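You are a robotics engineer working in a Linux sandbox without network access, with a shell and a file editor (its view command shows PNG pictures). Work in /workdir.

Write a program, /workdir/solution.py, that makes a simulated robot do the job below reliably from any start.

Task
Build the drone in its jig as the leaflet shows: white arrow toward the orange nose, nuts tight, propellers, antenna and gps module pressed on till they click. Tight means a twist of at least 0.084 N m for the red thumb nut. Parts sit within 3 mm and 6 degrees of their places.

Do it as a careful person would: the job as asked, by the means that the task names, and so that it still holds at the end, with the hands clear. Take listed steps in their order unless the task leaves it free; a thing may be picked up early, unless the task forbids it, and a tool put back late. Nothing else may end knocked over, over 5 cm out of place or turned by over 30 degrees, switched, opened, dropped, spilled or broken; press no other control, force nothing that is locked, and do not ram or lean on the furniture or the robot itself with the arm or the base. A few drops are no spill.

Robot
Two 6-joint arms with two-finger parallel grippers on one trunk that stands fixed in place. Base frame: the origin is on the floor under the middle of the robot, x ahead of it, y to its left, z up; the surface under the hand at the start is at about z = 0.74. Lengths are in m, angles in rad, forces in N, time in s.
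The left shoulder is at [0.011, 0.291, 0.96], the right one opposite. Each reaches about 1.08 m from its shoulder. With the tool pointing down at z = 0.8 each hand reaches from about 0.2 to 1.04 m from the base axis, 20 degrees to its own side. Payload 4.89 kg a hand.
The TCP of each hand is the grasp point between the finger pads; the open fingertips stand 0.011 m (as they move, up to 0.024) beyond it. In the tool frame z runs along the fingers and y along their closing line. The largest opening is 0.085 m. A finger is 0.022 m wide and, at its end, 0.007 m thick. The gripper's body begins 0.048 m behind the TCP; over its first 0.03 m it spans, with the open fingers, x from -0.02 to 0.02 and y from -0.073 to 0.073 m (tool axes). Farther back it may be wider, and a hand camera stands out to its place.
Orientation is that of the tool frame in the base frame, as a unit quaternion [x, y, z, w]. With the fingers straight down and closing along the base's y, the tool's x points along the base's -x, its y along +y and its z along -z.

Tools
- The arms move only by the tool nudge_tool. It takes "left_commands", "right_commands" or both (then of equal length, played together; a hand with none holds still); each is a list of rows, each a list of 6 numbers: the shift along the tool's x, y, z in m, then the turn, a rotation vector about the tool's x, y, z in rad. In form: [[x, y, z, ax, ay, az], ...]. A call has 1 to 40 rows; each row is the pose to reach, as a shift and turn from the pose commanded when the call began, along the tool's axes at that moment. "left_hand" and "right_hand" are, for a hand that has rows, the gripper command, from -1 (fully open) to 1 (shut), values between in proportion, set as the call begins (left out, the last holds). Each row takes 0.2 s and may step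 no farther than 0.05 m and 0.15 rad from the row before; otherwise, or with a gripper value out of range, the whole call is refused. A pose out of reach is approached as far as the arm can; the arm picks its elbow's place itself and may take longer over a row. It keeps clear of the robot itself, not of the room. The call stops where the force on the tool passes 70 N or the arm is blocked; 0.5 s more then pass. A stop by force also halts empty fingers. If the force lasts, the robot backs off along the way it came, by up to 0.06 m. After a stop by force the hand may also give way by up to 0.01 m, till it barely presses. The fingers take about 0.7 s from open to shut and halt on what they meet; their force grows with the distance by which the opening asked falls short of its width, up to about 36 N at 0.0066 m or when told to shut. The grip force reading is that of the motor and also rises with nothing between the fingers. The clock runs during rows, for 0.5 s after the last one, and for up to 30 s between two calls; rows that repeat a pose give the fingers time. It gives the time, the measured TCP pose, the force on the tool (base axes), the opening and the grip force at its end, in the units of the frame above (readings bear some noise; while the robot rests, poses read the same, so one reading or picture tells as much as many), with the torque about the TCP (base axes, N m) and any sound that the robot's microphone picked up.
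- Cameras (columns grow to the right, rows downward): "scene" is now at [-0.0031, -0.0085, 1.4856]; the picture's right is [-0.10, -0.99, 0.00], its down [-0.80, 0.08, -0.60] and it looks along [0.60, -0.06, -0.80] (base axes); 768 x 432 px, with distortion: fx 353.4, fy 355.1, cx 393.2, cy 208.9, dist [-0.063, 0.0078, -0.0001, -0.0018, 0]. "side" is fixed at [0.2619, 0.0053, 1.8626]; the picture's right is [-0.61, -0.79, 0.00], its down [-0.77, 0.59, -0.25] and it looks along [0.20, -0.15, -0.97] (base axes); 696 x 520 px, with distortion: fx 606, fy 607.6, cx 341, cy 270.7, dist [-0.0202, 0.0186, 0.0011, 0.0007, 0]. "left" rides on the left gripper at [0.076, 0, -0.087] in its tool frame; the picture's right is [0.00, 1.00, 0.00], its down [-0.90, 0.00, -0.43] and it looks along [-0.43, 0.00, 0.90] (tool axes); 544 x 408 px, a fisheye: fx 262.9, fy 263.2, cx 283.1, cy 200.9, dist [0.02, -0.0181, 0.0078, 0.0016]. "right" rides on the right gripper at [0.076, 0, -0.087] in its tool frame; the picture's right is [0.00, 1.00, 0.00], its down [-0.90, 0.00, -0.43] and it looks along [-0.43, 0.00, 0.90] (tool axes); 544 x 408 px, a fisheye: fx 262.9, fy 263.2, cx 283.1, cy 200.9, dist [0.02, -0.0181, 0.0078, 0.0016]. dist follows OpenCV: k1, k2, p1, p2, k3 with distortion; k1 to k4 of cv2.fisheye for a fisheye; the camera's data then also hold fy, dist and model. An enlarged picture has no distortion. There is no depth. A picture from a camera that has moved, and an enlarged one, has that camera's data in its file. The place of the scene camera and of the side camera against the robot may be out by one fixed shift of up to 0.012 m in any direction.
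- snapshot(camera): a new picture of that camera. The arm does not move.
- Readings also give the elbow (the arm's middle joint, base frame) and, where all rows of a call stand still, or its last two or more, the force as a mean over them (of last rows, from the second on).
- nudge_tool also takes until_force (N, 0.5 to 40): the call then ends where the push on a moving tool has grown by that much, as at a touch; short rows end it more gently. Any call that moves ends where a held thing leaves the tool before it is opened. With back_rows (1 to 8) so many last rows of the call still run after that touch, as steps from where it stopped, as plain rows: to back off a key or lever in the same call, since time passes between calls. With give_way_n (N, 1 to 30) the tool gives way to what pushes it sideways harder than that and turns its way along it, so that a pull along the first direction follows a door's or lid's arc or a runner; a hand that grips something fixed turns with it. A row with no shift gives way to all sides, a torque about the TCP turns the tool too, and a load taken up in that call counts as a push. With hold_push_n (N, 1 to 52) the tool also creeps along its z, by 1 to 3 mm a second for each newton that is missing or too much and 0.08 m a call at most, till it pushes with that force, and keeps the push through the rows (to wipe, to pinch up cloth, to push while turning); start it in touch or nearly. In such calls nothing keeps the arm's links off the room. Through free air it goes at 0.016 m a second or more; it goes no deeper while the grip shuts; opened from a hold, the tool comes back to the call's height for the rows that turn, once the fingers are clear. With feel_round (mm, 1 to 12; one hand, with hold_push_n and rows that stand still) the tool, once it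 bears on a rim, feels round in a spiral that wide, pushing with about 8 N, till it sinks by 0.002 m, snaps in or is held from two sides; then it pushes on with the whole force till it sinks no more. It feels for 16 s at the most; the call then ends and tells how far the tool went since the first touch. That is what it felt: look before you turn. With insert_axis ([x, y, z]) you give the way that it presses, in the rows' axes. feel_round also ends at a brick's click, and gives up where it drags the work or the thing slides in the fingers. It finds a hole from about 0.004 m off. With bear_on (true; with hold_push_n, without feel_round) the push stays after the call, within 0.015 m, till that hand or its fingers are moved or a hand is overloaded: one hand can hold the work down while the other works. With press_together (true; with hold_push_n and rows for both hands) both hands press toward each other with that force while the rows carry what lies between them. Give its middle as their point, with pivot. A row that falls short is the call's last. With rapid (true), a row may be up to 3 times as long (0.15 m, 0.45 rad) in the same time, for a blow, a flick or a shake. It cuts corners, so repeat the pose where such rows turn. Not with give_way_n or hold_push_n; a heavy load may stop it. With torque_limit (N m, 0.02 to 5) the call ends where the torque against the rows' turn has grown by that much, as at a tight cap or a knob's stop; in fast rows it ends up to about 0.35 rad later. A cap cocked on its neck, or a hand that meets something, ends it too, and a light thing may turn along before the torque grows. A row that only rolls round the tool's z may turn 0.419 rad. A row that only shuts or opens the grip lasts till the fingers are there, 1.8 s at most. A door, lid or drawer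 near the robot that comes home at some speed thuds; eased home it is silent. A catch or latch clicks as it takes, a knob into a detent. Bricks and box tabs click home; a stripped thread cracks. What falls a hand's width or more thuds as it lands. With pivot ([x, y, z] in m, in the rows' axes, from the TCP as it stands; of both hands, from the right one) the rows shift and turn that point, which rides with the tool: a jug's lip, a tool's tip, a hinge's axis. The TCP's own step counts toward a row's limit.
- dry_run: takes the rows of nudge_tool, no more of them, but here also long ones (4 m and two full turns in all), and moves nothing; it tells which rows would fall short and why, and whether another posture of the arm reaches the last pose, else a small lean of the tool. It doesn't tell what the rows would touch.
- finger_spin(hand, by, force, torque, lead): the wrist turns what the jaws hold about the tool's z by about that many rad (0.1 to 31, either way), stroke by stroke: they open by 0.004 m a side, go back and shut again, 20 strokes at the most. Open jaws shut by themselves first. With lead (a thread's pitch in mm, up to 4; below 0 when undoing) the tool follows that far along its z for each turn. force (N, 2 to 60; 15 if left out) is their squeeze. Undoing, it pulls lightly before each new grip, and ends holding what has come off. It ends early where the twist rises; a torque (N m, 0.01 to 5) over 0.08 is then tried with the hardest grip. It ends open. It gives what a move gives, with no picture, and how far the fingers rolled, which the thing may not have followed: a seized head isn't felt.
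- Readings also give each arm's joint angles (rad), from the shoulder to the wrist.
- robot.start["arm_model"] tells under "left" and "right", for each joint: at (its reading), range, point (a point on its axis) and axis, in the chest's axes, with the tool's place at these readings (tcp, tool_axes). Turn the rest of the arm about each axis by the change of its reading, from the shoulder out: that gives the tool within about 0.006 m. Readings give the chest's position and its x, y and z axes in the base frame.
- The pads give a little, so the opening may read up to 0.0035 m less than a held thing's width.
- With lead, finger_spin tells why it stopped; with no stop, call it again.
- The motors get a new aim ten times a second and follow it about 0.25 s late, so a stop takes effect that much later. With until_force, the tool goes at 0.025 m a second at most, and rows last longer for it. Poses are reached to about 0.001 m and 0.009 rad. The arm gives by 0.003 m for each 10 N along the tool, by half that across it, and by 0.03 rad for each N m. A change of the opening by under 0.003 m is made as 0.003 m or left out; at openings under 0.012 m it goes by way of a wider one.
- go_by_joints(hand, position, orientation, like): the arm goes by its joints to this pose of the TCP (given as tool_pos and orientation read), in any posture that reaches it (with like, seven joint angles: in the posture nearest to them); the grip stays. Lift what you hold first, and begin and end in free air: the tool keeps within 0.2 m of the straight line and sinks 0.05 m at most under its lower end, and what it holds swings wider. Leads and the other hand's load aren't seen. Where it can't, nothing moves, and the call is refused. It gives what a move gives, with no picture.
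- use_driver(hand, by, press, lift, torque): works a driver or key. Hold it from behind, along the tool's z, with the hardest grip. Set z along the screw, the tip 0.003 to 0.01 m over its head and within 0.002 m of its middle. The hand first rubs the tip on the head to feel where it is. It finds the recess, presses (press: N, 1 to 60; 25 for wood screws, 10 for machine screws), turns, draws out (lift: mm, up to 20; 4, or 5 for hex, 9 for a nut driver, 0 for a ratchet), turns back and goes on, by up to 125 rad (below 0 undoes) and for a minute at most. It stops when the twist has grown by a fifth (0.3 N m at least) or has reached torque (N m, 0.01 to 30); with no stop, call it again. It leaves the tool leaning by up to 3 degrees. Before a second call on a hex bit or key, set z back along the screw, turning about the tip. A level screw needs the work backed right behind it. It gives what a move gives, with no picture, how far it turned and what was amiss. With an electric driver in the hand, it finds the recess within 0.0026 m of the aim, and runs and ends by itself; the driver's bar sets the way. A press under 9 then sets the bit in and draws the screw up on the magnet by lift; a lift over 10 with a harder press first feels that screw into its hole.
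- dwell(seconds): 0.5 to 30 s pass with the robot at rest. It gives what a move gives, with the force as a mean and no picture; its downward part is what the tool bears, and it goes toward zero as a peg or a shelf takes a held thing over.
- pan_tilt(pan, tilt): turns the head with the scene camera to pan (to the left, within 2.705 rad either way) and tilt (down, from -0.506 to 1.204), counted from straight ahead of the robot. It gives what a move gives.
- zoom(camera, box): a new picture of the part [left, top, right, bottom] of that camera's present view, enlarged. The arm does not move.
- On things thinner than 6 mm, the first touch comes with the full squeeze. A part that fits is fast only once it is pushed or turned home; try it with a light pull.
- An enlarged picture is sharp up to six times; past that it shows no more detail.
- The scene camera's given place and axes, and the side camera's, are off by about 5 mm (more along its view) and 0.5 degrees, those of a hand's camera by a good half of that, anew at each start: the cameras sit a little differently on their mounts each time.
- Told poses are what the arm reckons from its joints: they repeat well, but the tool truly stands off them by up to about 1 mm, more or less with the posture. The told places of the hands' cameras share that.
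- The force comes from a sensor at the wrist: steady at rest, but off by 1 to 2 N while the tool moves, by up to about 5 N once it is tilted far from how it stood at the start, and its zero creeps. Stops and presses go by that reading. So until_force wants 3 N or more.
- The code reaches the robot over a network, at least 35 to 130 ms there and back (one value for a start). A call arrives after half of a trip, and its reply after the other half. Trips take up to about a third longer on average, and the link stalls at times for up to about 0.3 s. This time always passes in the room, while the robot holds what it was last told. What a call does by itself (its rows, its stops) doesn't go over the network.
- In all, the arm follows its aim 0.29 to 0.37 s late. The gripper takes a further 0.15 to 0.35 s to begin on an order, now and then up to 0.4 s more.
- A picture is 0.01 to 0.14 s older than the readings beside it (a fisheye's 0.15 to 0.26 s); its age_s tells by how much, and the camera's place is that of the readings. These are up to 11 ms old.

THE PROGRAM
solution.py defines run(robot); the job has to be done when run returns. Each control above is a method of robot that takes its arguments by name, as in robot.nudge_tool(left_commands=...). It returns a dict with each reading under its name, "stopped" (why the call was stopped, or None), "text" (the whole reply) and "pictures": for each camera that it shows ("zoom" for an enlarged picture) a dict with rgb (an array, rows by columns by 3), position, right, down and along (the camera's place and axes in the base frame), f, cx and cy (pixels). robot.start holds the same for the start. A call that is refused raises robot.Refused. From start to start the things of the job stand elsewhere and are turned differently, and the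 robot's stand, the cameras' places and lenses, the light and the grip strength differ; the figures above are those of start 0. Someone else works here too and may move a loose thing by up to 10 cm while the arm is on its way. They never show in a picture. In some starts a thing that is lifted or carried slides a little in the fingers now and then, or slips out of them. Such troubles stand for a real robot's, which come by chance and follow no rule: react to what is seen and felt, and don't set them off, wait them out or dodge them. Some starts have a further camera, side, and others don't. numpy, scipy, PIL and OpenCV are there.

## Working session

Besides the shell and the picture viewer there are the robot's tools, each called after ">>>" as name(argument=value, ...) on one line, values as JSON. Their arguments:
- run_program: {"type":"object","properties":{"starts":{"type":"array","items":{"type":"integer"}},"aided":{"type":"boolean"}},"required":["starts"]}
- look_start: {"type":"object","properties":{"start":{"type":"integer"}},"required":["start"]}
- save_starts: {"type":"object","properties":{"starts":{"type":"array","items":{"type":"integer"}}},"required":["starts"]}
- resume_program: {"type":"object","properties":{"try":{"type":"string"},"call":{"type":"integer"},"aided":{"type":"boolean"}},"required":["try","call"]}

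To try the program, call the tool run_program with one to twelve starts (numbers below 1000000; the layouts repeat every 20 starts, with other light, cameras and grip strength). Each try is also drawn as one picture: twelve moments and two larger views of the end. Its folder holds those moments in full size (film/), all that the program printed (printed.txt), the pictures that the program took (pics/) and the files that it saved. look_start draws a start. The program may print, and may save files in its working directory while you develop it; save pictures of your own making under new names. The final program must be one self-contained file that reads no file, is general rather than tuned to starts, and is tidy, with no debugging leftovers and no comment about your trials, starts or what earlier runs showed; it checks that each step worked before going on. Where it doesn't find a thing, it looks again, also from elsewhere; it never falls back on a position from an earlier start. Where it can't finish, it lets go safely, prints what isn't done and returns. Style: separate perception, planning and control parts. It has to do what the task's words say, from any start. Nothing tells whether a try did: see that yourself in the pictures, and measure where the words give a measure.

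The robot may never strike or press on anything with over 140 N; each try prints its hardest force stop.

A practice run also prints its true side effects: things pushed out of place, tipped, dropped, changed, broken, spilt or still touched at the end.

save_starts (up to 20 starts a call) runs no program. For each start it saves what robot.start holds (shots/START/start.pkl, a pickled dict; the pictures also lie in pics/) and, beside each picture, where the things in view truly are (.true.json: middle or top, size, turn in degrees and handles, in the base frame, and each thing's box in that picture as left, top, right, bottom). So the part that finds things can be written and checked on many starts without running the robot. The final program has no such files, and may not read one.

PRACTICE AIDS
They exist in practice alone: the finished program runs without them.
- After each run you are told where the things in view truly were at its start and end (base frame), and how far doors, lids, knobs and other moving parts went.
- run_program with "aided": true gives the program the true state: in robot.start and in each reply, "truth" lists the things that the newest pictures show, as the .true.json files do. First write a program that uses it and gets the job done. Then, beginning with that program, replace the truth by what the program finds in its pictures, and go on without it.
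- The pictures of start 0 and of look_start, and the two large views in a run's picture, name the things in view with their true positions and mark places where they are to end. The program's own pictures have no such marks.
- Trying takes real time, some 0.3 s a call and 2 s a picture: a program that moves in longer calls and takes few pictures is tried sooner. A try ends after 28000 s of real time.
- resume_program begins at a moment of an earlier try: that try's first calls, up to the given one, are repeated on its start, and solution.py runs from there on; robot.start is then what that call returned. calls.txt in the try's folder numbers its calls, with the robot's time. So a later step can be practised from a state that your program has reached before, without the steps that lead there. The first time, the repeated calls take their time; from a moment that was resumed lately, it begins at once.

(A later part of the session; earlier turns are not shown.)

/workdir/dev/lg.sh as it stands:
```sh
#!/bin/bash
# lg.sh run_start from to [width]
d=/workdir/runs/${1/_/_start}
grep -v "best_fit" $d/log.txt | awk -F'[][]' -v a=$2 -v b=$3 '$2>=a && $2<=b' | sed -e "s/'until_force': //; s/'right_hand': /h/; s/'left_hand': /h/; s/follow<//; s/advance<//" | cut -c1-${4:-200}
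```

>>> run_program(starts=[20,26,29,32,33,34,35,36,37,38])

```text
start 20: the program ran to its end; ended at 1429 s after 903 calls; force stops 0; side effects: none; picture: runs/018_start20/film.png
truly, at the start (base frame, m): motor arm middle [0.425, 0.032, 0.762], turned -60.0 degrees; motor arm middle [0.456, -0.144, 0.765], turned -24.0 degrees; motor arm middle [0.512, -0.008, 0.766], turned -71.0 degrees; motor arm middle [0.694, -0.006, 0.766], turned -40.0 degrees; silver clamp plate middle [0.71, -0.3, 0.76], turned -90.0 degrees; blue speed controller middle [0.521, -0.259, 0.754], turned -147.0 degrees; green flight controller middle [0.517, -0.357, 0.754], turned -113.0 degrees; orange camera pod middle [0.618, -0.298, 0.762], turned -90.0 degrees; teal tail mount middle [0.614, -0.4, 0.762], turned -90.0 degrees; top plate middle [0.71, -0.402, 0.762], turned -90.0 degrees; red thumb nut middle [0.608, -0.189, 0.755], turned -62.0 degrees; red thumb nut middle [0.443, -0.323, 0.755], turned -114.0 degrees; red thumb nut middle [0.46, -0.371, 0.755], turned -90.0 degrees; red thumb nut middle [0.578, -0.219, 0.755], turned 23.0 degrees; white gps module middle [0.513, -0.431, 0.757], turned -88.0 degrees; push-in antenna middle [0.47, -0.492, 0.784], turned -90.0 degrees
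truly, at the end (base frame, m): motor arm middle [0.642, -0.074, 0.771], turned 43.0 degrees; motor arm middle [0.547, -0.165, 0.771], turned -138.0 degrees; motor arm middle [0.548, -0.074, 0.771], turned 136.0 degrees; motor arm middle [0.641, -0.166, 0.771], turned -45.0 degrees; silver clamp plate middle [0.595, -0.119, 0.769], turned -90.0 degrees; blue speed controller middle [0.599, -0.119, 0.775], turned -90.0 degrees; green flight controller middle [0.595, -0.119, 0.784], turned -90.0 degrees; orange camera pod middle [0.548, -0.119, 0.782], turned -90.0 degrees; teal tail mount middle [0.638, -0.12, 0.782], turned -90.0 degrees; top plate middle [0.595, -0.119, 0.798], turned -90.0 degrees; red thumb nut middle [0.563, -0.087, 0.803], turned 51.0 degrees; red thumb nut middle [0.627, -0.152, 0.807], turned -100.0 degrees; red thumb nut middle [0.627, -0.088, 0.807], turned -54.0 degrees; red thumb nut middle [0.563, -0.151, 0.807], turned 30.0 degrees; white gps module middle [0.595, -0.119, 0.804], turned -90.0 degrees; push-in antenna middle [0.647, -0.12, 0.812], turned -16.0 degrees
The drone is built.

start 26: the program ran to its end; ended at 829 s after 557 calls; force stops 0; side effects: none; picture: runs/018_start26/film.png
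truly, at the start (base frame, m): motor arm middle [0.537, 0.089, 0.762], turned -17.0 degrees; motor arm middle [0.551, 0.234, 0.766], turned -59.0 degrees; motor arm middle [0.705, 0.14, 0.771], turned 98.0 degrees; motor arm middle [0.821, 0.214, 0.766], turned 143.0 degrees; silver clamp plate middle [0.81, -0.2, 0.76], turned -90.0 degrees; blue speed controller middle [0.64, -0.134, 0.754], turned 138.0 degrees; green flight controller middle [0.633, -0.255, 0.754], turned -90.0 degrees; orange camera pod middle [0.718, -0.198, 0.762], turned -90.0 degrees; teal tail mount middle [0.714, -0.3, 0.762], turned -90.0 degrees; top plate middle [0.81, -0.302, 0.762], turned -90.0 degrees; red thumb nut middle [0.567, -0.105, 0.755], turned 71.0 degrees; red thumb nut middle [0.638, 0.073, 0.755], turned 131.0 degrees; red thumb nut middle [0.579, -0.041, 0.755], turned 130.0 degrees; red thumb nut middle [0.583, -0.239, 0.755], turned -161.0 degrees; white gps module middle [0.659, -0.306, 0.757], turned -90.0 degrees; push-in antenna middle [0.57, -0.392, 0.784], turned -90.0 degrees
truly, at the end (base frame, m): motor arm middle [0.741, 0.027, 0.771], turned 47.0 degrees; motor arm middle [0.742, -0.066, 0.771], turned -45.0 degrees; motor arm middle [0.649, -0.065, 0.771], turned -136.0 degrees; motor arm middle [0.65, 0.027, 0.771], turned 135.0 degrees; silver clamp plate middle [0.696, -0.019, 0.769], turned -90.0 degrees; blue speed controller middle [0.7, -0.02, 0.775], turned -90.0 degrees; green flight controller middle [0.696, -0.02, 0.784], turned -90.0 degrees; orange camera pod middle [0.648, -0.019, 0.782], turned -90.0 degrees; teal tail mount middle [0.739, -0.02, 0.782], turned -90.0 degrees; top plate middle [0.695, -0.019, 0.798], turned -90.0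 degrees; red thumb nut middle [0.664, 0.013, 0.807], turned 83.0 degrees; red thumb nut middle [0.728, 0.012, 0.807], turned 142.0 degrees; red thumb nut middle [0.663, -0.051, 0.807], turned 127.0 degrees; red thumb nut middle [0.727, -0.052, 0.807], turned -160.0 degrees; white gps module middle [0.695, -0.019, 0.804], turned -90.0 degrees; push-in antenna middle [0.748, -0.02, 0.812], turned -61.0 degrees
The drone is built.

start 29: the program ran to its end; ended at 841 s after 410 calls; force stops 0; side effects: kit clamp on the floor; picture: runs/018_start29/film.png
truly, at the start (base frame, m): motor arm middle [0.638, 0.211, 0.766], turned -86.0 degrees; motor arm middle [0.756, 0.235, 0.771], turned 106.0 degrees; motor arm middle [0.82, 0.238, 0.771], turned 90.0 degrees; motor arm middle [0.915, 0.189, 0.766], turned 54.0 degrees; silver clamp plate middle [0.91, -0.15, 0.76], turned -90.0 degrees; blue speed controller middle [0.722, -0.143, 0.754], turned -162.0 degrees; green flight controller middle [0.733, -0.205, 0.754], turned -90.0 degrees; orange camera pod middle [0.813, -0.131, 0.762], turned -1.0 degrees; teal tail mount middle [0.793, -0.209, 0.762], turned 91.0 degrees; top plate middle [0.91, -0.252, 0.762], turned -90.0 degrees; red thumb nut middle [0.684, 0.035, 0.755], turned -41.0 degrees; red thumb nut middle [0.641, -0.269, 0.755], turned 161.0 degrees; red thumb nut middle [0.797, 0.093, 0.755], turned 85.0 degrees; red thumb nut middle [0.692, -0.211, 0.755], turned 75.0 degrees; white gps module middle [0.715, -0.27, 0.757], turned -114.0 degrees; push-in antenna middle [0.67, -0.342, 0.784], turned -90.0 degrees
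truly, at the end (base frame, m): motor arm middle [0.748, -0.015, 0.771], turned -137.0 degrees; motor arm middle [0.748, 0.076, 0.771], turned 137.0 degrees; motor arm middle [0.842, 0.077, 0.771], turned 45.0 degrees; motor arm middle [0.842, -0.015, 0.771], turned -44.0 degrees; silver clamp plate middle [-0.504, -0.4, 0.001], turned 90.0 degrees; blue speed controller middle [0.722, -0.143, 0.754], turned -162.0 degrees; green flight controller middle [0.733, -0.205, 0.754], turned -90.0 degrees; orange camera pod middle [0.817, -0.15, 0.762], turned -34.0 degrees; teal tail mount middle [0.793, -0.209, 0.762], turned 91.0 degrees; top plate middle [0.91, -0.252, 0.762], turned -90.0 degrees; red thumb nut middle [0.684, 0.035, 0.755], turned -41.0 degrees; red thumb nut middle [0.641, -0.269, 0.755], turned 161.0 degrees; red thumb nut middle [0.797, 0.093, 0.755], turned 85.0 degrees; red thumb nut middle [0.692, -0.211, 0.755], turned 75.0 degrees; white gps module middle [0.715, -0.27, 0.757], turned -114.0 degrees; push-in antenna middle [0.67, -0.342, 0.784], turned -90.0 degrees
Giving up: too many mishaps in a row. Not mounted: 1 clamp plate, 1 sp

start 32: the program ran to its end; ended at 1047 s after 646 calls; force stops 0; side effects: none; picture: runs/018_start32/film.png
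truly, at the start (base frame, m): motor arm middle [0.645, 0.163, 0.771], turned 102.0 degrees; motor arm middle [0.706, -0.031, 0.766], turned -93.0 degrees; motor arm middle [0.8, 0.173, 0.771], turned -124.0 degrees; motor arm middle [0.892, 0.138, 0.771], turned 73.0 degrees; silver clamp plate middle [0.91, -0.2, 0.76], turned -90.0 degrees; blue speed controller middle [0.738, -0.161, 0.754], turned -154.0 degrees; green flight controller middle [0.73, -0.27, 0.754], turned -15.0 degrees; orange camera pod middle [0.818, -0.198, 0.762], turned -90.0 degrees; teal tail mount middle [0.81, -0.277, 0.762], turned 17.0 degrees; top plate middle [0.91, -0.302, 0.762], turned -90.0 degrees; red thumb nut middle [0.635, 0.0, 0.755], turned 176.0 degrees; red thumb nut middle [0.64, -0.189, 0.755], turned -35.0 degrees; red thumb nut middle [0.67, -0.13, 0.755], turned -87.0 degrees; red thumb nut middle [0.641, -0.309, 0.755], turned -117.0 degrees; white gps module middle [0.733, -0.318, 0.757], turned -90.0 degrees; push-in antenna middle [0.67, -0.392, 0.784], turned -90.0 degrees
truly, at the end (base frame, m): motor arm middle [0.751, -0.067, 0.771], turned -132.0 degrees; motor arm middle [0.75, 0.028, 0.771], turned 134.0 degrees; motor arm middle [0.843, -0.065, 0.771], turned -42.0 degrees; motor arm middle [0.843, 0.026, 0.771], turned 42.0 degrees; silver clamp plate middle [0.796, -0.019, 0.769], turned -90.0 degrees; blue speed controller middle [0.8, -0.019, 0.775], turned -90.0 degrees; green flight controller middle [0.796, -0.019, 0.784], turned -90.0 degrees; orange camera pod middle [0.748, -0.019, 0.782], turned -90.0 degrees; teal tail mount middle [0.839, -0.019, 0.782], turned -90.0 degrees; top plate middle [0.796, -0.019, 0.798], turned -90.0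 degrees; red thumb nut middle [0.828, 0.013, 0.807], turned -171.0 degrees; red thumb nut middle [0.828, -0.051, 0.807], turned 6.0 degrees; red thumb nut middle [0.764, 0.013, 0.807], turned -99.0 degrees; red thumb nut middle [0.764, -0.051, 0.807], turned -84.0 degrees; white gps module middle [0.795, -0.019, 0.804], turned -89.0 degrees; push-in antenna middle [0.848, -0.019, 0.812], turned -60.0 degrees
The drone is built.

start 33: the program ran to its end; ended at 696 s after 398 calls; force stops 0; side effects: none; picture: runs/018_start33/film.png
truly, at the start (base frame, m): motor arm middle [0.48, 0.054, 0.763], turned 59.0 degrees; motor arm middle [0.627, 0.052, 0.771], turned 93.0 degrees; motor arm middle [0.67, 0.088, 0.771], turned 90.0 degrees; motor arm middle [0.728, -0.128, 0.766], turned 87.0 degrees; silver clamp plate middle [0.76, -0.3, 0.76], turned -90.0 degrees; blue speed controller middle [0.582, -0.23, 0.754], turned -7.0 degrees; green flight controller middle [0.583, -0.355, 0.754], turned -90.0 degrees; orange camera pod middle [0.67, -0.242, 0.762], turned 104.0 degrees; teal tail mount middle [0.664, -0.4, 0.762], turned -90.0 degrees; top plate middle [0.76, -0.402, 0.762], turned -90.0 degrees; red thumb nut middle [0.537, -0.02, 0.755], turned 14.0 degrees; red thumb nut middle [0.557, -0.13, 0.755], turned 49.0 degrees; red thumb nut middle [0.507, -0.21, 0.755], turned 91.0 degrees; red thumb nut middle [0.538, -0.313, 0.755], turned -26.0 degrees; white gps module middle [0.583, -0.418, 0.757], turned -90.0 degrees; push-in antenna middle [0.52, -0.492, 0.784], turned -90.0 degrees
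truly, at the end (base frame, m): motor arm middle [0.598, -0.073, 0.771], turned 135.0 degrees; motor arm middle [0.598, -0.166, 0.771], turned -135.0 degrees; motor arm middle [0.692, -0.074, 0.771], turned 45.0 degrees; motor arm middle [0.692, -0.167, 0.771], turned -45.0 degrees; silver clamp plate middle [0.646, -0.12, 0.769], turned -90.0 degrees; blue speed controller middle [0.65, -0.12, 0.775], turned -90.0 degrees; green flight controller middle [0.645, -0.12, 0.784], turned -90.0 degrees; orange camera pod middle [0.598, -0.12, 0.782], turned -90.0 degrees; teal tail mount middle [0.689, -0.12, 0.782], turned -90.0 degrees; top plate middle [0.684, 0.142, 0.753], turned 150.0 degrees; red thumb nut middle [0.537, -0.02, 0.755], turned 14.0 degrees; red thumb nut middle [0.557, -0.13, 0.755], turned 49.0 degrees; red thumb nut middle [0.507, -0.21, 0.755], turned 91.0 degrees; red thumb nut middle [0.538, -0.313, 0.755], turned -26.0 degrees; white gps module middle [0.583, -0.418, 0.757], turned -90.0 degrees; push-in antenna middle [0.52, -0.492, 0.784], turned -90.0 degrees
Giving up: too many mishaps in a row. Not mounted: 1 top plate, 4 thum

start 34: the program ran to its end; ended at 931 s after 603 calls; force stops 0; side effects: none; picture: runs/018_start34/film.png
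truly, at the start (base frame, m): motor arm middle [0.654, 0.131, 0.766], turned -99.0 degrees; motor arm middle [0.676, 0.269, 0.766], turned -59.0 degrees; motor arm middle [0.82, 0.238, 0.771], turned 90.0 degrees; motor arm middle [0.925, 0.16, 0.771], turned -53.0 degrees; silver clamp plate middle [0.91, -0.15, 0.76], turned -90.0 degrees; blue speed controller middle [0.739, -0.091, 0.754], turned -5.0 degrees; green flight controller middle [0.717, -0.177, 0.754], turned -81.0 degrees; orange camera pod middle [0.817, -0.129, 0.762], turned 13.0 degrees; teal tail mount middle [0.814, -0.25, 0.762], turned -90.0 degrees; top plate middle [0.91, -0.252, 0.762], turned -90.0 degrees; red thumb nut middle [0.745, 0.133, 0.755], turned 27.0 degrees; red thumb nut middle [0.712, 0.07, 0.755], turned 15.0 degrees; red thumb nut middle [0.766, -0.041, 0.755], turned 180.0 degrees; red thumb nut middle [0.692, -0.285, 0.755], turned 171.0 degrees; white gps module middle [0.765, -0.29, 0.757], turned -179.0 degrees; push-in antenna middle [0.67, -0.342, 0.784], turned -90.0 degrees
truly, at the end (base frame, m): motor arm middle [0.748, 0.076, 0.771], turned 136.0 degrees; motor arm middle [0.749, -0.016, 0.771], turned -135.0 degrees; motor arm middle [0.842, 0.077, 0.771], turned 45.0 degrees; motor arm middle [0.842, -0.017, 0.771], turned -45.0 degrees; silver clamp plate middle [0.796, 0.03, 0.769], turned -90.0 degrees; blue speed controller middle [0.799, 0.031, 0.775], turned -90.0 degrees; green flight controller middle [0.795, 0.03, 0.784], turned -90.0 degrees; orange camera pod middle [0.748, 0.03, 0.782], turned -90.0 degrees; teal tail mount middle [0.839, 0.03, 0.782], turned -90.0 degrees; top plate middle [0.795, 0.03, 0.798], turned -90.0 degrees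; red thumb nut middle [0.745, 0.133, 0.755], turned 27.0 degrees; red thumb nut middle [0.712, 0.07, 0.755], turned 15.0 degrees; red thumb nut middle [0.766, -0.041, 0.755], turned 180.0 degrees; red thumb nut middle [0.751, -0.045, 0.755], turned 171.0 degrees; white gps module middle [0.765, -0.29, 0.757], turned -179.0 degrees; push-in antenna middle [0.67, -0.342, 0.784], turned -90.0 degrees
Giving up: too many mishaps in a row. Not mounted: 4 thumb nut, 1 gps

start 35: the program ran to its end; ended at 1526 s after 856 calls; force stops 1, the hardest at 70 N; side effects: kit frame was pushed out of place; picture: runs/018_start35/film.png
truly, at the start (base frame, m): motor arm middle [0.607, 0.263, 0.771], turned -31.0 degrees; motor arm middle [0.695, 0.288, 0.771], turned 90.0 degrees; motor arm middle [0.769, 0.248, 0.771], turned 131.0 degrees; motor arm middle [0.876, 0.186, 0.766], turned -106.0 degrees; silver clamp plate middle [0.86, -0.1, 0.76], turned -90.0 degrees; blue speed controller middle [0.687, -0.082, 0.754], turned -90.0 degrees; green flight controller middle [0.683, -0.155, 0.754], turned -90.0 degrees; orange camera pod middle [0.769, -0.072, 0.762], turned -118.0 degrees; teal tail mount middle [0.766, -0.19, 0.762], turned 80.0 degrees; top plate middle [0.86, -0.202, 0.762], turned -90.0 degrees; red thumb nut middle [0.617, 0.172, 0.755], turned -5.0 degrees; red thumb nut middle [0.701, 0.01, 0.755], turned 34.0 degrees; red thumb nut middle [0.657, 0.008, 0.755], turned 96.0 degrees; red thumb nut middle [0.619, -0.137, 0.755], turned 2.0 degrees; white gps module middle [0.706, -0.219, 0.757], turned 94.0 degrees; push-in antenna middle [0.62, -0.292, 0.784], turned -90.0 degrees
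truly, at the end (base frame, m): motor arm middle [0.772, 0.203, 0.774], turned 118.0 degrees; motor arm middle [0.743, 0.115, 0.772], turned -155.0 degrees; motor arm middle [0.832, 0.085, 0.772], turned -64.0 degrees; motor arm middle [0.861, 0.174, 0.773], turned 27.0 degrees; silver clamp plate middle [0.776, 0.001, 0.757], turned 90.0 degrees; blue speed controller middle [0.748, 0.079, 0.754], turned -86.0 degrees; green flight controller middle [0.706, -0.233, 0.754], turned -92.0 degrees; orange camera pod middle [0.797, -0.152, 0.762], turned -119.0 degrees; teal tail mount middle [0.79, -0.27, 0.762], turned 78.0 degrees; top plate middle [0.887, -0.284, 0.762], turned -91.0 degrees; red thumb nut middle [0.649, 0.096, 0.755], turned -7.0 degrees; red thumb nut middle [0.64, -0.075, 0.755], turned 33.0 degrees; red thumb nut middle [0.651, -0.111, 0.755], turned 96.0 degrees; red thumb nut middle [0.643, -0.214, 0.755], turned 0.0 degrees; white gps module middle [0.728, -0.298, 0.757], turned 92.0 degrees; push-in antenna middle [0.649, -0.374, 0.784], turned -91.0 degrees
Giving up: too many mishaps in a row. Not mounted: 1 speed controller,

start 36: the program ran to its end; ended at 901 s after 600 calls; force stops 0; side effects: none; picture: runs/018_start36/film.png
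truly, at the start (base frame, m): motor arm middle [0.503, 0.0, 0.766], turned -71.0 degrees; motor arm middle [0.491, 0.109, 0.766], turned 28.0 degrees; motor arm middle [0.515, 0.217, 0.766], turned 167.0 degrees; motor arm middle [0.692, 0.125, 0.771], turned -60.0 degrees; silver clamp plate middle [0.71, -0.2, 0.76], turned -90.0 degrees; blue speed controller middle [0.537, -0.182, 0.754], turned -90.0 degrees; green flight controller middle [0.533, -0.255, 0.754], turned -90.0 degrees; orange camera pod middle [0.602, -0.197, 0.762], turned -99.0 degrees; teal tail mount middle [0.615, -0.3, 0.762], turned -90.0 degrees; top plate middle [0.71, -0.302, 0.762], turned -90.0 degrees; red thumb nut middle [0.481, -0.286, 0.755], turned -98.0 degrees; red thumb nut middle [0.47, -0.125, 0.755], turned -104.0 degrees; red thumb nut middle [0.55, -0.128, 0.755], turned 144.0 degrees; red thumb nut middle [0.482, -0.207, 0.755], turned -86.0 degrees; white gps module middle [0.533, -0.318, 0.757], turned -90.0 degrees; push-in antenna middle [0.47, -0.392, 0.784], turned -90.0 degrees
truly, at the end (base frame, m): motor arm middle [0.548, -0.068, 0.771], turned -134.0 degrees; motor arm middle [0.641, 0.027, 0.771], turned 45.0 degrees; motor arm middle [0.549, 0.027, 0.771], turned 134.0 degrees; motor arm middle [0.642, -0.067, 0.771], turned -45.0 degrees; silver clamp plate middle [0.594, -0.02, 0.769], turned -90.0 degrees; blue speed controller middle [0.599, -0.021, 0.775], turned -90.0 degrees; green flight controller middle [0.594, -0.02, 0.784], turned -90.0 degrees; orange camera pod middle [0.547, -0.02, 0.782], turned -90.0 degrees; teal tail mount middle [0.638, -0.02, 0.782], turned -90.0 degrees; top plate middle [0.594, -0.021, 0.798], turned -90.0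 degrees; red thumb nut middle [0.481, -0.286, 0.755], turned -98.0 degrees; red thumb nut middle [0.47, -0.125, 0.755], turned -104.0 degrees; red thumb nut middle [0.548, -0.104, 0.756], turned -161.0 degrees; red thumb nut middle [0.482, -0.207, 0.755], turned -86.0 degrees; white gps module middle [0.533, -0.318, 0.757], turned -90.0 degrees; push-in antenna middle [0.47, -0.392, 0.784], turned -90.0 degrees
Giving up: too many mishaps in a row. Not mounted: 4 thumb nut, 1 gps

start 37: the program ran to its end; ended at 1541 s after 945 calls; force stops 0; side effects: none; picture: runs/018_start37/film.png
truly, at the start (base frame, m): motor arm middle [0.587, -0.011, 0.766], turned 124.0 degrees; motor arm middle [0.645, 0.138, 0.771], turned 90.0 degrees; motor arm middle [0.726, 0.195, 0.766], turned -113.0 degrees; motor arm middle [0.816, 0.023, 0.766], turned -84.0 degrees; silver clamp plate middle [0.81, -0.25, 0.76], turned -90.0 degrees; blue speed controller middle [0.637, -0.232, 0.754], turned -90.0 degrees; green flight controller middle [0.623, -0.297, 0.754], turned 54.0 degrees; orange camera pod middle [0.718, -0.208, 0.762], turned 52.0 degrees; teal tail mount middle [0.7, -0.338, 0.762], turned -98.0 degrees; top plate middle [0.81, -0.352, 0.762], turned -90.0 degrees; red thumb nut middle [0.728, -0.146, 0.755], turned -177.0 degrees; red thumb nut middle [0.548, -0.083, 0.755], turned -175.0 degrees; red thumb nut middle [0.539, -0.151, 0.755], turned 94.0 degrees; red thumb nut middle [0.568, -0.323, 0.755], turned -79.0 degrees; white gps module middle [0.633, -0.368, 0.757], turned -90.0 degrees; push-in antenna middle [0.57, -0.442, 0.784], turned -90.0 degrees
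truly, at the end (base frame, m): motor arm middle [0.648, -0.115, 0.771], turned -136.0 degrees; motor arm middle [0.648, -0.023, 0.771], turned 136.0 degrees; motor arm middle [0.741, -0.116, 0.771], turned -45.0 degrees; motor arm middle [0.742, -0.023, 0.771], turned 45.0 degrees; silver clamp plate middle [0.695, -0.069, 0.769], turned -90.0 degrees; blue speed controller middle [0.7, -0.07, 0.775], turned -90.0 degrees; green flight controller middle [0.696, -0.07, 0.784], turned -90.0 degrees; orange camera pod middle [0.648, -0.069, 0.782], turned -91.0 degrees; teal tail mount middle [0.739, -0.07, 0.782], turned -90.0 degrees; top plate middle [0.695, -0.07, 0.798], turned -91.0 degrees; red thumb nut middle [0.728, -0.146, 0.755], turned -177.0 degrees; red thumb nut middle [0.643, -0.098, 0.755], turned 143.0 degrees; red thumb nut middle [0.539, -0.151, 0.755], turned 94.0 degrees; red thumb nut middle [0.568, -0.323, 0.755], turned -79.0 degrees; white gps module middle [0.633, -0.368, 0.757], turned -90.0 degrees; push-in antenna middle [0.57, -0.442, 0.784], turned -90.0 degrees
Giving up: too many mishaps in a row. Not mounted: 4 thumb nut, 1 gps

start 38: the program ran to its end; ended at 899 s after 601 calls; force stops 0; side effects: none; picture: runs/018_start38/film.png
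truly, at the start (base frame, m): motor arm middle [0.668, 0.121, 0.766], turned 157.0 degrees; motor arm middle [0.579, 0.021, 0.766], turned -62.0 degrees; motor arm middle [0.601, 0.245, 0.771], turned 97.0 degrees; motor arm middle [0.797, 0.102, 0.766], turned -67.0 degrees; silver clamp plate middle [0.81, -0.15, 0.76], turned -90.0 degrees; blue speed controller middle [0.637, -0.132, 0.754], turned -90.0 degrees; green flight controller middle [0.633, -0.205, 0.754], turned -90.0 degrees; orange camera pod middle [0.715, -0.118, 0.762], turned 73.0 degrees; teal tail mount middle [0.714, -0.25, 0.762], turned 109.0 degrees; top plate middle [0.81, -0.252, 0.762], turned -90.0 degrees; red thumb nut middle [0.537, -0.162, 0.755], turned -170.0 degrees; red thumb nut middle [0.649, -0.073, 0.755], turned 100.0 degrees; red thumb nut middle [0.58, -0.2, 0.755], turned 131.0 degrees; red thumb nut middle [0.592, -0.296, 0.755], turned 52.0 degrees; white gps module middle [0.72, -0.427, 0.747], turned 82.0 degrees; push-in antenna middle [0.57, -0.342, 0.784], turned -90.0 degrees
truly, at the end (base frame, m): motor arm middle [0.652, 0.078, 0.771], turned 134.0 degrees; motor arm middle [0.652, -0.015, 0.771], turned -135.0 degrees; motor arm middle [0.746, -0.014, 0.771], turned -42.0 degrees; motor arm middle [0.745, 0.077, 0.771], turned 44.0 degrees; silver clamp plate middle [0.699, 0.031, 0.769], turned -90.0 degrees; blue speed controller middle [0.703, 0.031, 0.775], turned -90.0 degrees; green flight controller middle [0.698, 0.031, 0.784], turned -90.0 degrees; orange camera pod middle [0.651, 0.031, 0.782], turned -90.0 degrees; teal tail mount middle [0.742, 0.031, 0.782], turned -90.0 degrees; top plate middle [0.698, 0.031, 0.798], turned -90.0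 degrees; red thumb nut middle [0.73, 0.0, 0.807], turned 172.0 degrees; red thumb nut middle [0.666, 0.0, 0.807], turned 98.0 degrees; red thumb nut middle [0.666, 0.064, 0.807], turned 155.0 degrees; red thumb nut middle [0.73, 0.064, 0.807], turned 39.0 degrees; white gps module middle [0.698, 0.031, 0.804], turned -90.0 degrees; push-in antenna middle [0.75, 0.031, 0.812], turned -60.0 degrees
The drone is built.
```

```bash
cd /workdir && for s in 20 26 29 32 33 34 35 36 37 38; do echo "== $s"; grep -hE "DROP|MISHAP|END" runs/018_start$s/log.txt | cut -c1-130 | awk '{k=$0; sub(/^\[[0-9]+\] /,"",k); if (k==p) {n++} else {if (n) print "   x" n+1; n=0; print}; p=k} END{if(n) print "   x" n+1}' | head -40; done
```

```text
== 20
[57]    DROP motor arm row 12/14 at (627.0,-86.9,810.3 y44.7 l0.3)
[59] MISHAP the motor arm has slipped out of the fingers
[110] MISHAP the motor arm doesn't sit in its place
[291] MISHAP the top plate has slipped out of the fingers
[359]    DROP thumb nut row 2/8 at (607.8,-189.0,800.8 y-0.1 l0.2)
[361] MISHAP the thumb nut has slipped out of the fingers
[385]    DROP thumb nut row 11/15 at (621.5,-160.8,811.4 y-67.6 l0.2)
[387] MISHAP the thumb nut has slipped out of the fingers
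[408] MISHAP the fingers met something on their way to the thumb nut
   x7
[646]    DROP antenna row 12/20 at (594.4,-279.1,795.3 y16.4 l1.2)
[648] MISHAP the antenna has slipped out of the fingers
[690] MISHAP the antenna doesn't sit in its place
[723] MISHAP the right hand fell short
[743] MISHAP the tail mount isn't seen in its place
[793]    DROP pink propeller row 11/16 at (558.3,-318.6,798.8 y35.0 l0.3)
[795] MISHAP the pink propeller has slipped out of the fingers
[903] END cpu 184 real 3822
== 26
[201]    DROP camera pod row 12/13 at (662.8,-21.2,812.0 y179.9 l0.5)
[203] MISHAP the camera pod has slipped out of the fingers
[297]    DROP top plate row 14/17 at (703.6,-43.4,810.5 y-0.2 l0.2)
[299] MISHAP the top plate has slipped out of the fingers
[557] END cpu 60 real 2803
== 29
[35]    DROP motor arm row 4/11 at (820.4,170.5,795.7 y76.9 l0.3)
[37] MISHAP the motor arm has slipped out of the fingers
[107]    DROP motor arm row 11/14 at (749.6,22.9,812.6 y-129.9 l0.8)
[109] MISHAP the motor arm has slipped out of the fingers
[193]    DROP clamp plate row 9/13 at (822.1,-11.3,815.6 y69.0 l0.2)
[196]    DROP failed
[197] MISHAP the clamp plate has slipped out of the fingers
[214] MISHAP the clamp plate isn't where it was seen
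[233] MISHAP the fingers missed the clamp plate
[247] MISHAP nudge_tool was refused: row 1 steps farther than a row can; nothing moved
[268] MISHAP the fingers missed the clamp plate
[270] MISHAP nudge_tool was refused: row 1 steps farther than a row can; nothing moved
[288] MISHAP the fingers missed the clamp plate
[301] MISHAP the clamp plate isn't where it was seen
[324] MISHAP the fingers missed the clamp plate
[339] MISHAP the clamp plate has moved
[352] MISHAP the clamp plate isn't where it was seen
[372] MISHAP the fingers missed the clamp plate
[386] MISHAP the clamp plate has moved
[406] MISHAP the fingers missed the clamp plate
[406] MISHAP too many mishaps in a row
[408] END cpu 290 real 1960
== 32
[55]    DROP motor arm row 24/25 at (763.1,-52.9,814.8 y-135.0 l0.1)
[57] MISHAP the motor arm has slipped out of the fingers
   x2
[209]    DROP flight controller row 14/15 at (795.3,-20.5,807.7 y179.8 l0.3)
[211] MISHAP the flight controller has slipped out of the fingers
[246]    DROP camera pod row 6/12 at (797.0,-107.6,794.3 y179.9 l0.4)
[248] MISHAP the camera pod has slipped out of the fingers
[311]    DROP top plate row 14/17 at (803.6,-44.2,812.3 y-0.1 l0.4)
[313] MISHAP the top plate has slipped out of the fingers
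[444]    DROP gps module row 8/15 at (783.3,-181.1,797.2 y0.0 l0.3)
[446] MISHAP the gps module has slipped out of the fingers
[470]    DROP gps module row 7/9 at (823.5,-65.3,817.2 y89.8 l0.4)
[472] MISHAP the gps module has slipped out of the fingers
[584]    DROP yellow propeller row 8/16 at (919.8,-279.5,793.2 y91.2 l2.6)
[586] MISHAP the yellow propeller has slipped out of the fingers
[646] END cpu 170 real 3076
== 33
[222]    DROP top plate row 9/17 at (698.3,-249.0,797.3 y-0.1 l0.3)
[224] MISHAP the top plate has slipped out of the fingers
[256] MISHAP the top plate isn't where it was seen
   x13
[397] MISHAP too many mishaps in a row
[398] END cpu 200 real 1813
== 34
[35]    DROP motor arm row 14/21 at (718.3,108.0,801.7 y77.8 l2.2)
[37] MISHAP the motor arm has slipped out of the fingers
[119]    DROP motor arm row 6/12 at (870.8,86.8,800.2 y-49.1 l0.1)
[121] MISHAP the motor arm has slipped out of the fingers
[324] MISHAP the fingers met something on their way to the thumb nut
[342]    DROP thumb nut row 7/16 at (722.6,-165.9,790.5 y0.0 l0.3)
[344] MISHAP the thumb nut has slipped out of the fingers
[368]    DROP thumb nut row 6/11 at (747.1,-64.9,797.9 y-150.1 l0.3)
[370] MISHAP the thumb nut has slipped out of the fingers
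[391] MISHAP the fingers met something on their way to the thumb nut
   x11
[601] MISHAP too many mishaps in a row
[603] END cpu 145 real 2443
== 35
[34] MISHAP the fingers missed the motor arm
[94]    DROP motor arm row 10/12 at (776.7,46.6,814.8 y-45.6 l0.2)
[96] MISHAP the motor arm has slipped out of the fingers
[119]    DROP motor arm row 6/8 at (776.8,46.4,811.9 y-44.9 l0.2)
[121] MISHAP the motor arm has slipped out of the fingers
[230]    DROP clamp plate row 10/13 at (759.0,58.2,813.2 y79.4 l0.2)
[232] MISHAP the clamp plate has slipped out of the fingers
[233] MISHAP the right hand was stopped: stopped in row 3 (right hand): the held thing left the tool; the commanded pose is now th
[259] MISHAP the clamp plate has slipped out of the fingers
[295] MISHAP the clamp plate doesn't sit in its place
   x4
[420] MISHAP the fingers missed the clamp plate
[454] MISHAP the clamp plate doesn't sit in its place
[478] MISHAP the fingers missed the clamp plate
[505] MISHAP the clamp plate doesn't sit in its place
[529]    DROP clamp plate row 16/19 at (745.4,78.6,810.9 y98.1 l0.1)
[531] MISHAP the clamp plate has slipped out of the fingers
[561] MISHAP the speed controller isn't where it was seen
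   x2
[599] MISHAP the speed controller doesn't sit in its place
[618] MISHAP the speed controller has moved
[650] MISHAP the speed controller isn't where it was seen
   x3
[714] MISHAP the speed controller has slipped out of the fingers
[746] MISHAP the speed controller isn't where it was seen
   x2
[777]    DROP speed controller row 10/15 at (742.7,14.2,809.5 y-146.8 l0.3)
[779] MISHAP the speed controller has slipped out of the fingers
[803] MISHAP the fingers missed the speed controller
[836] MISHAP the speed controller doesn't sit in its place
[854] MISHAP the speed controller isn't where it was seen
[854] MISHAP too many mishaps in a row
[856] END cpu 431 real 3329
== 36
[34]    DROP motor arm row 7/12 at (566.8,48.3,813.0 y38.6 l3.1)
[36] MISHAP the motor arm has slipped out of the fingers
[128] MISHAP the motor arm isn't where it was seen
   x2
[225] MISHAP the flight controller has moved
[324]    DROP thumb nut row 2/8 at (549.6,-127.2,786.2 y-0.2 l0.5)
[326] MISHAP the thumb nut has slipped out of the fingers
[346] MISHAP the fingers met something on their way to the thumb nut
   x13
[598] MISHAP too many mishaps in a row
[600] END cpu 163 real 2395
== 37
[56]    DROP motor arm row 2/11 at (644.6,116.9,789.0 y89.8 l0.6)
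[58] MISHAP the motor arm has slipped out of the fingers
[167]    DROP clamp plate row 10/13 at (707.8,-90.5,813.4 y79.1 l0.1)
[169] MISHAP the clamp plate has slipped out of the fingers
[186] MISHAP the left hand fell short
   x7
[333]    DROP clamp plate row 14/16 at (693.3,-70.8,811.5 y89.7 l0.1)
[335] MISHAP the clamp plate has slipped out of the fingers
[398]    DROP flight controller row 9/18 at (660.2,-179.0,786.4 y-111.0 l0.2)
[400] MISHAP the flight controller has slipped out of the fingers
[423] MISHAP the fingers missed the flight controller
[465]    DROP camera pod row 22/24 at (662.5,-69.8,810.9 y-180.0 l0.4)
[467] MISHAP the camera pod has slipped out of the fingers
   x2
[511] MISHAP the camera pod has moved
   x2
[668]    DROP thumb nut row 6/9 at (638.3,-98.8,810.9 y-0.4 l0.2)
[670] MISHAP the thumb nut has slipped out of the fingers
[690] MISHAP the fingers met something on their way to the thumb nut
   x13
[943] MISHAP too many mishaps in a row
[945] END cpu 365 real 3492
== 38
[251]    DROP thumb nut row 6/15 at (605.9,-102.9,788.5 y0.1 l0.2)
[253] MISHAP the thumb nut has slipped out of the fingers
[296]    DROP thumb nut row 15/16 at (662.4,63.1,810.5 y30.0 l0.1)
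[298] MISHAP the thumb nut has slipped out of the fingers
[372]    DROP gps module row 18/21 at (736.1,-42.6,819.7 y164.4 l0.4)
[374] MISHAP the gps module has slipped out of the fingers
[468]    DROP pink propeller row 13/16 at (815.5,167.1,803.3 y49.0 l0.3)
[470] MISHAP the pink propeller has slipped out of the fingers
[560]    DROP yellow propeller row 7/15 at (639.8,281.9,789.4 y23.5 l0.1)
[562] MISHAP the yellow propeller has slipped out of the fingers
[601] END cpu 78 real 2772
```

```bash
cd /workdir; dev/lg.sh 018_36 322 384 190
```

```text
[322] t543 r set_fingers<take r1 {h1.0} -> (549.9,-127.1,777.4 y-165.2 l0.5) F[0.0, 0.6, 0.7] w13.2 
[323] t544 r lift r5 {12} -> (549.6,-126.9,801.1 y-165.2 l0.5) F[0.3, -0.4, -0.4] w13.2 
[323]    plan right mount at [0.0, 0.0, 2.5] side -165 lean 0.0 lift 0.0 cost 0.6 item (549.9,-127.1,750.6 y-0.0 l0.1)
[324] t546 r travel r3  -> (549.6,-127.0,813.0 y-165.2 l0.5) F[0.4, 0.0, -0.9] w13.2 
[324]    DROP thumb nut row 2/8 at (549.6,-127.2,786.2 y-0.2 l0.5)
[325] t547 r travel<line_up r4 {h0.478} -> (562.3,-50.4,838.1 y-165.2 l0.2) F[0.3, -0.5, -0.6] w22.4 
[326] t549 r set_fingers<travel r1 {h1.0} -> (562.3,-50.4,838.1 y-165.2 l0.2) F[0.2, -0.5, -0.2] w0.0 
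[326] MISHAP the thumb nut has slipped out of the fingers
[326] PRINT Trying again: the thumb nut has slipped out of the fingers.
[327] t550 r free_hands r3  -> (562.1,-50.4,873.4 y-165.2 l0.2) F[1.0, 0.2, -0.8] w0.0 
[328] t552 r hover r5 {h-1.0} -> (597.3,-51.2,894.9 y-179.7 l0.0) F[-0.2, -0.1, -0.3] w85.1 
[330] t553 r hover r3 {h-1.0} -> (552.3,-89.9,894.4 y179.9 l0.3) F[0.8, -0.2, -0.7] w85.1 
[332] t557 r hover r8 {h-1.0} -> (593.8,-267.9,1090.3 y180.0 l6.9) F[-0.1, 0.5, 0.6] w85.1 
[335] t559 r hover r5  -> (513.8,-397.9,1050.6 y180.0 l6.9) F[1.0, 0.4, 0.8] w85.1 
[336] t561 l hover r7 {h-1.0} -> (593.7,231.9,1089.7 y179.9 l6.9) F[-0.6, -0.2, 0.1] w84.8 
[338] === thumb nut left at (549.6,-109.1,756.5 y-77.4 l94.5) cost 71.9 cpu 115 real 1542
[339] t564 l hover r9  -> (562.3,-136.3,875.7 y113.1 l0.1) F[-0.1, 0.5, 0.2] w84.8 
[341] t566 l hover r3  -> (589.3,-85.9,868.7 y113.3 l0.2) F[-0.1, -0.2, 0.4] w84.8 
[343] t569 l travel r5 {h0.454} -> (561.5,-90.2,818.1 y110.0 l16.1) F[0.7, 0.1, 0.8] w23.2 
[345] t570 l take r3  -> (558.2,-91.6,810.7 y110.0 l16.6) F[1.1, 0.2, 0.3] w23.2 
[346] t572 l take r7 {6} -> (555.0,-94.4,794.1 y110.0 l16.7) F[1.0, -0.1, 1.5] w23.2 STOP row 6 (left hand): touch
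[346] MISHAP the fingers met something on their way to the thumb nut
[346] PRINT Trying again: the fingers met something on their way to the thumb nut.
[347] t573 l free_hands r3  -> (562.1,-88.1,827.5 y110.0 l16.6) F[0.9, 0.0, 0.2] w23.2 
[348] t576 l hover r12  -> (514.1,361.1,1048.6 y179.8 l6.8) F[-0.8, -0.4, 0.2] w23.2 
[349] t579 r hover r7 {h-1.0} -> (581.1,-99.8,902.2 y179.8 l0.2) F[0.0, -1.2, 0.0] w85.1 
[351] t580 r hover r3 {h-1.0} -> (536.2,-141.0,896.4 y-179.8 l0.3) F[0.0, -0.9, -0.1] w85.1 
[353] t583 r hover r8 {h-1.0} -> (524.1,-268.2,1089.8 y179.7 l6.9) F[0.1, 0.7, 0.3] w85.1 
[356] t585 r hover r4  -> (514.7,-398.5,1052.1 y-179.6 l6.9) F[0.1, 0.5, 0.7] w85.1 
[357] t587 l hover r6 {h-1.0} -> (524.9,232.4,1090.7 y179.8 l6.9) F[-0.9, -0.1, 0.2] w85.1 
[359] === thumb nut left at (550.0,-108.7,753.9 y-95.9 l91.1) cost 74.4 cpu 119 real 1613
[360] t591 l hover r9  -> (559.4,-137.8,873.6 y104.4 l0.4) F[-0.1, 0.2, 0.4] w85.1 
[362] t592 l hover r3  -> (592.4,-93.3,866.7 y104.0 l0.2) F[-0.2, 0.0, 0.4] w85.1 
[364] t595 l travel r6 {h0.454} -> (519.6,-81.5,834.5 y103.6 l23.9) F[-0.6, -1.5, 0.3] w23.2 
[366] t597 l take r3  -> (522.9,-83.6,826.3 y103.6 l24.2) F[-1.0, -1.4, 0.4] w23.2 
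[367] t598 l take r11 {6} -> (526.5,-86.4,819.0 y103.6 l24.1) F[-0.6, -1.2, 0.2] w23.2 STOP row 4 (left hand): touch
[367] MISHAP the fingers met something on their way to the thumb nut
[367] PRINT Trying again: the fingers met something on their way to the thumb nut.
[368] t600 l free_hands r3  -> (514.0,-77.8,850.5 y103.6 l24.2) F[-0.6, -1.1, -0.2] w23.2 
[369] t602 l hover r11  -> (512.5,362.3,1045.7 y-179.6 l6.7) F[-0.4, -0.6, 0.4] w23.2 
[370] t605 r hover r7 {h-1.0} -> (581.3,-100.6,902.0 y-179.9 l0.4) F[-0.2, -0.3, -0.8] w85.1 
[372] t606 r hover r3 {h-1.0} -> (535.9,-141.0,895.7 y-179.9 l0.3) F[0.5, 0.2, -0.5] w85.1 
[374] t609 r hover r8 {h-1.0} -> (653.3,-269.2,1091.1 y179.8 l6.8) F[0.5, 0.1, -0.1] w85.1 
[377] t611 r hover r5  -> (514.4,-397.1,1048.6 y179.9 l7.0) F[0.4, 0.2, 0.6] w85.1 
[378] t613 l hover r7 {h-1.0} -> (654.3,231.8,1090.5 y-179.8 l6.8) F[-0.6, 0.0, 0.4] w85.1 
[380] === thumb nut left at (550.1,-109.0,754.7 y-68.0 l90.8) cost 76.3 cpu 123 real 1685
[381] t618 l hover r9  -> (560.8,-135.4,872.8 y113.3 l0.1) F[-0.3, -0.1, 0.3] w85.1 
[383] t620 l hover r3  -> (589.9,-85.1,867.0 y113.4 l0.1) F[-0.2, 0.0, 0.3] w85.1 
```

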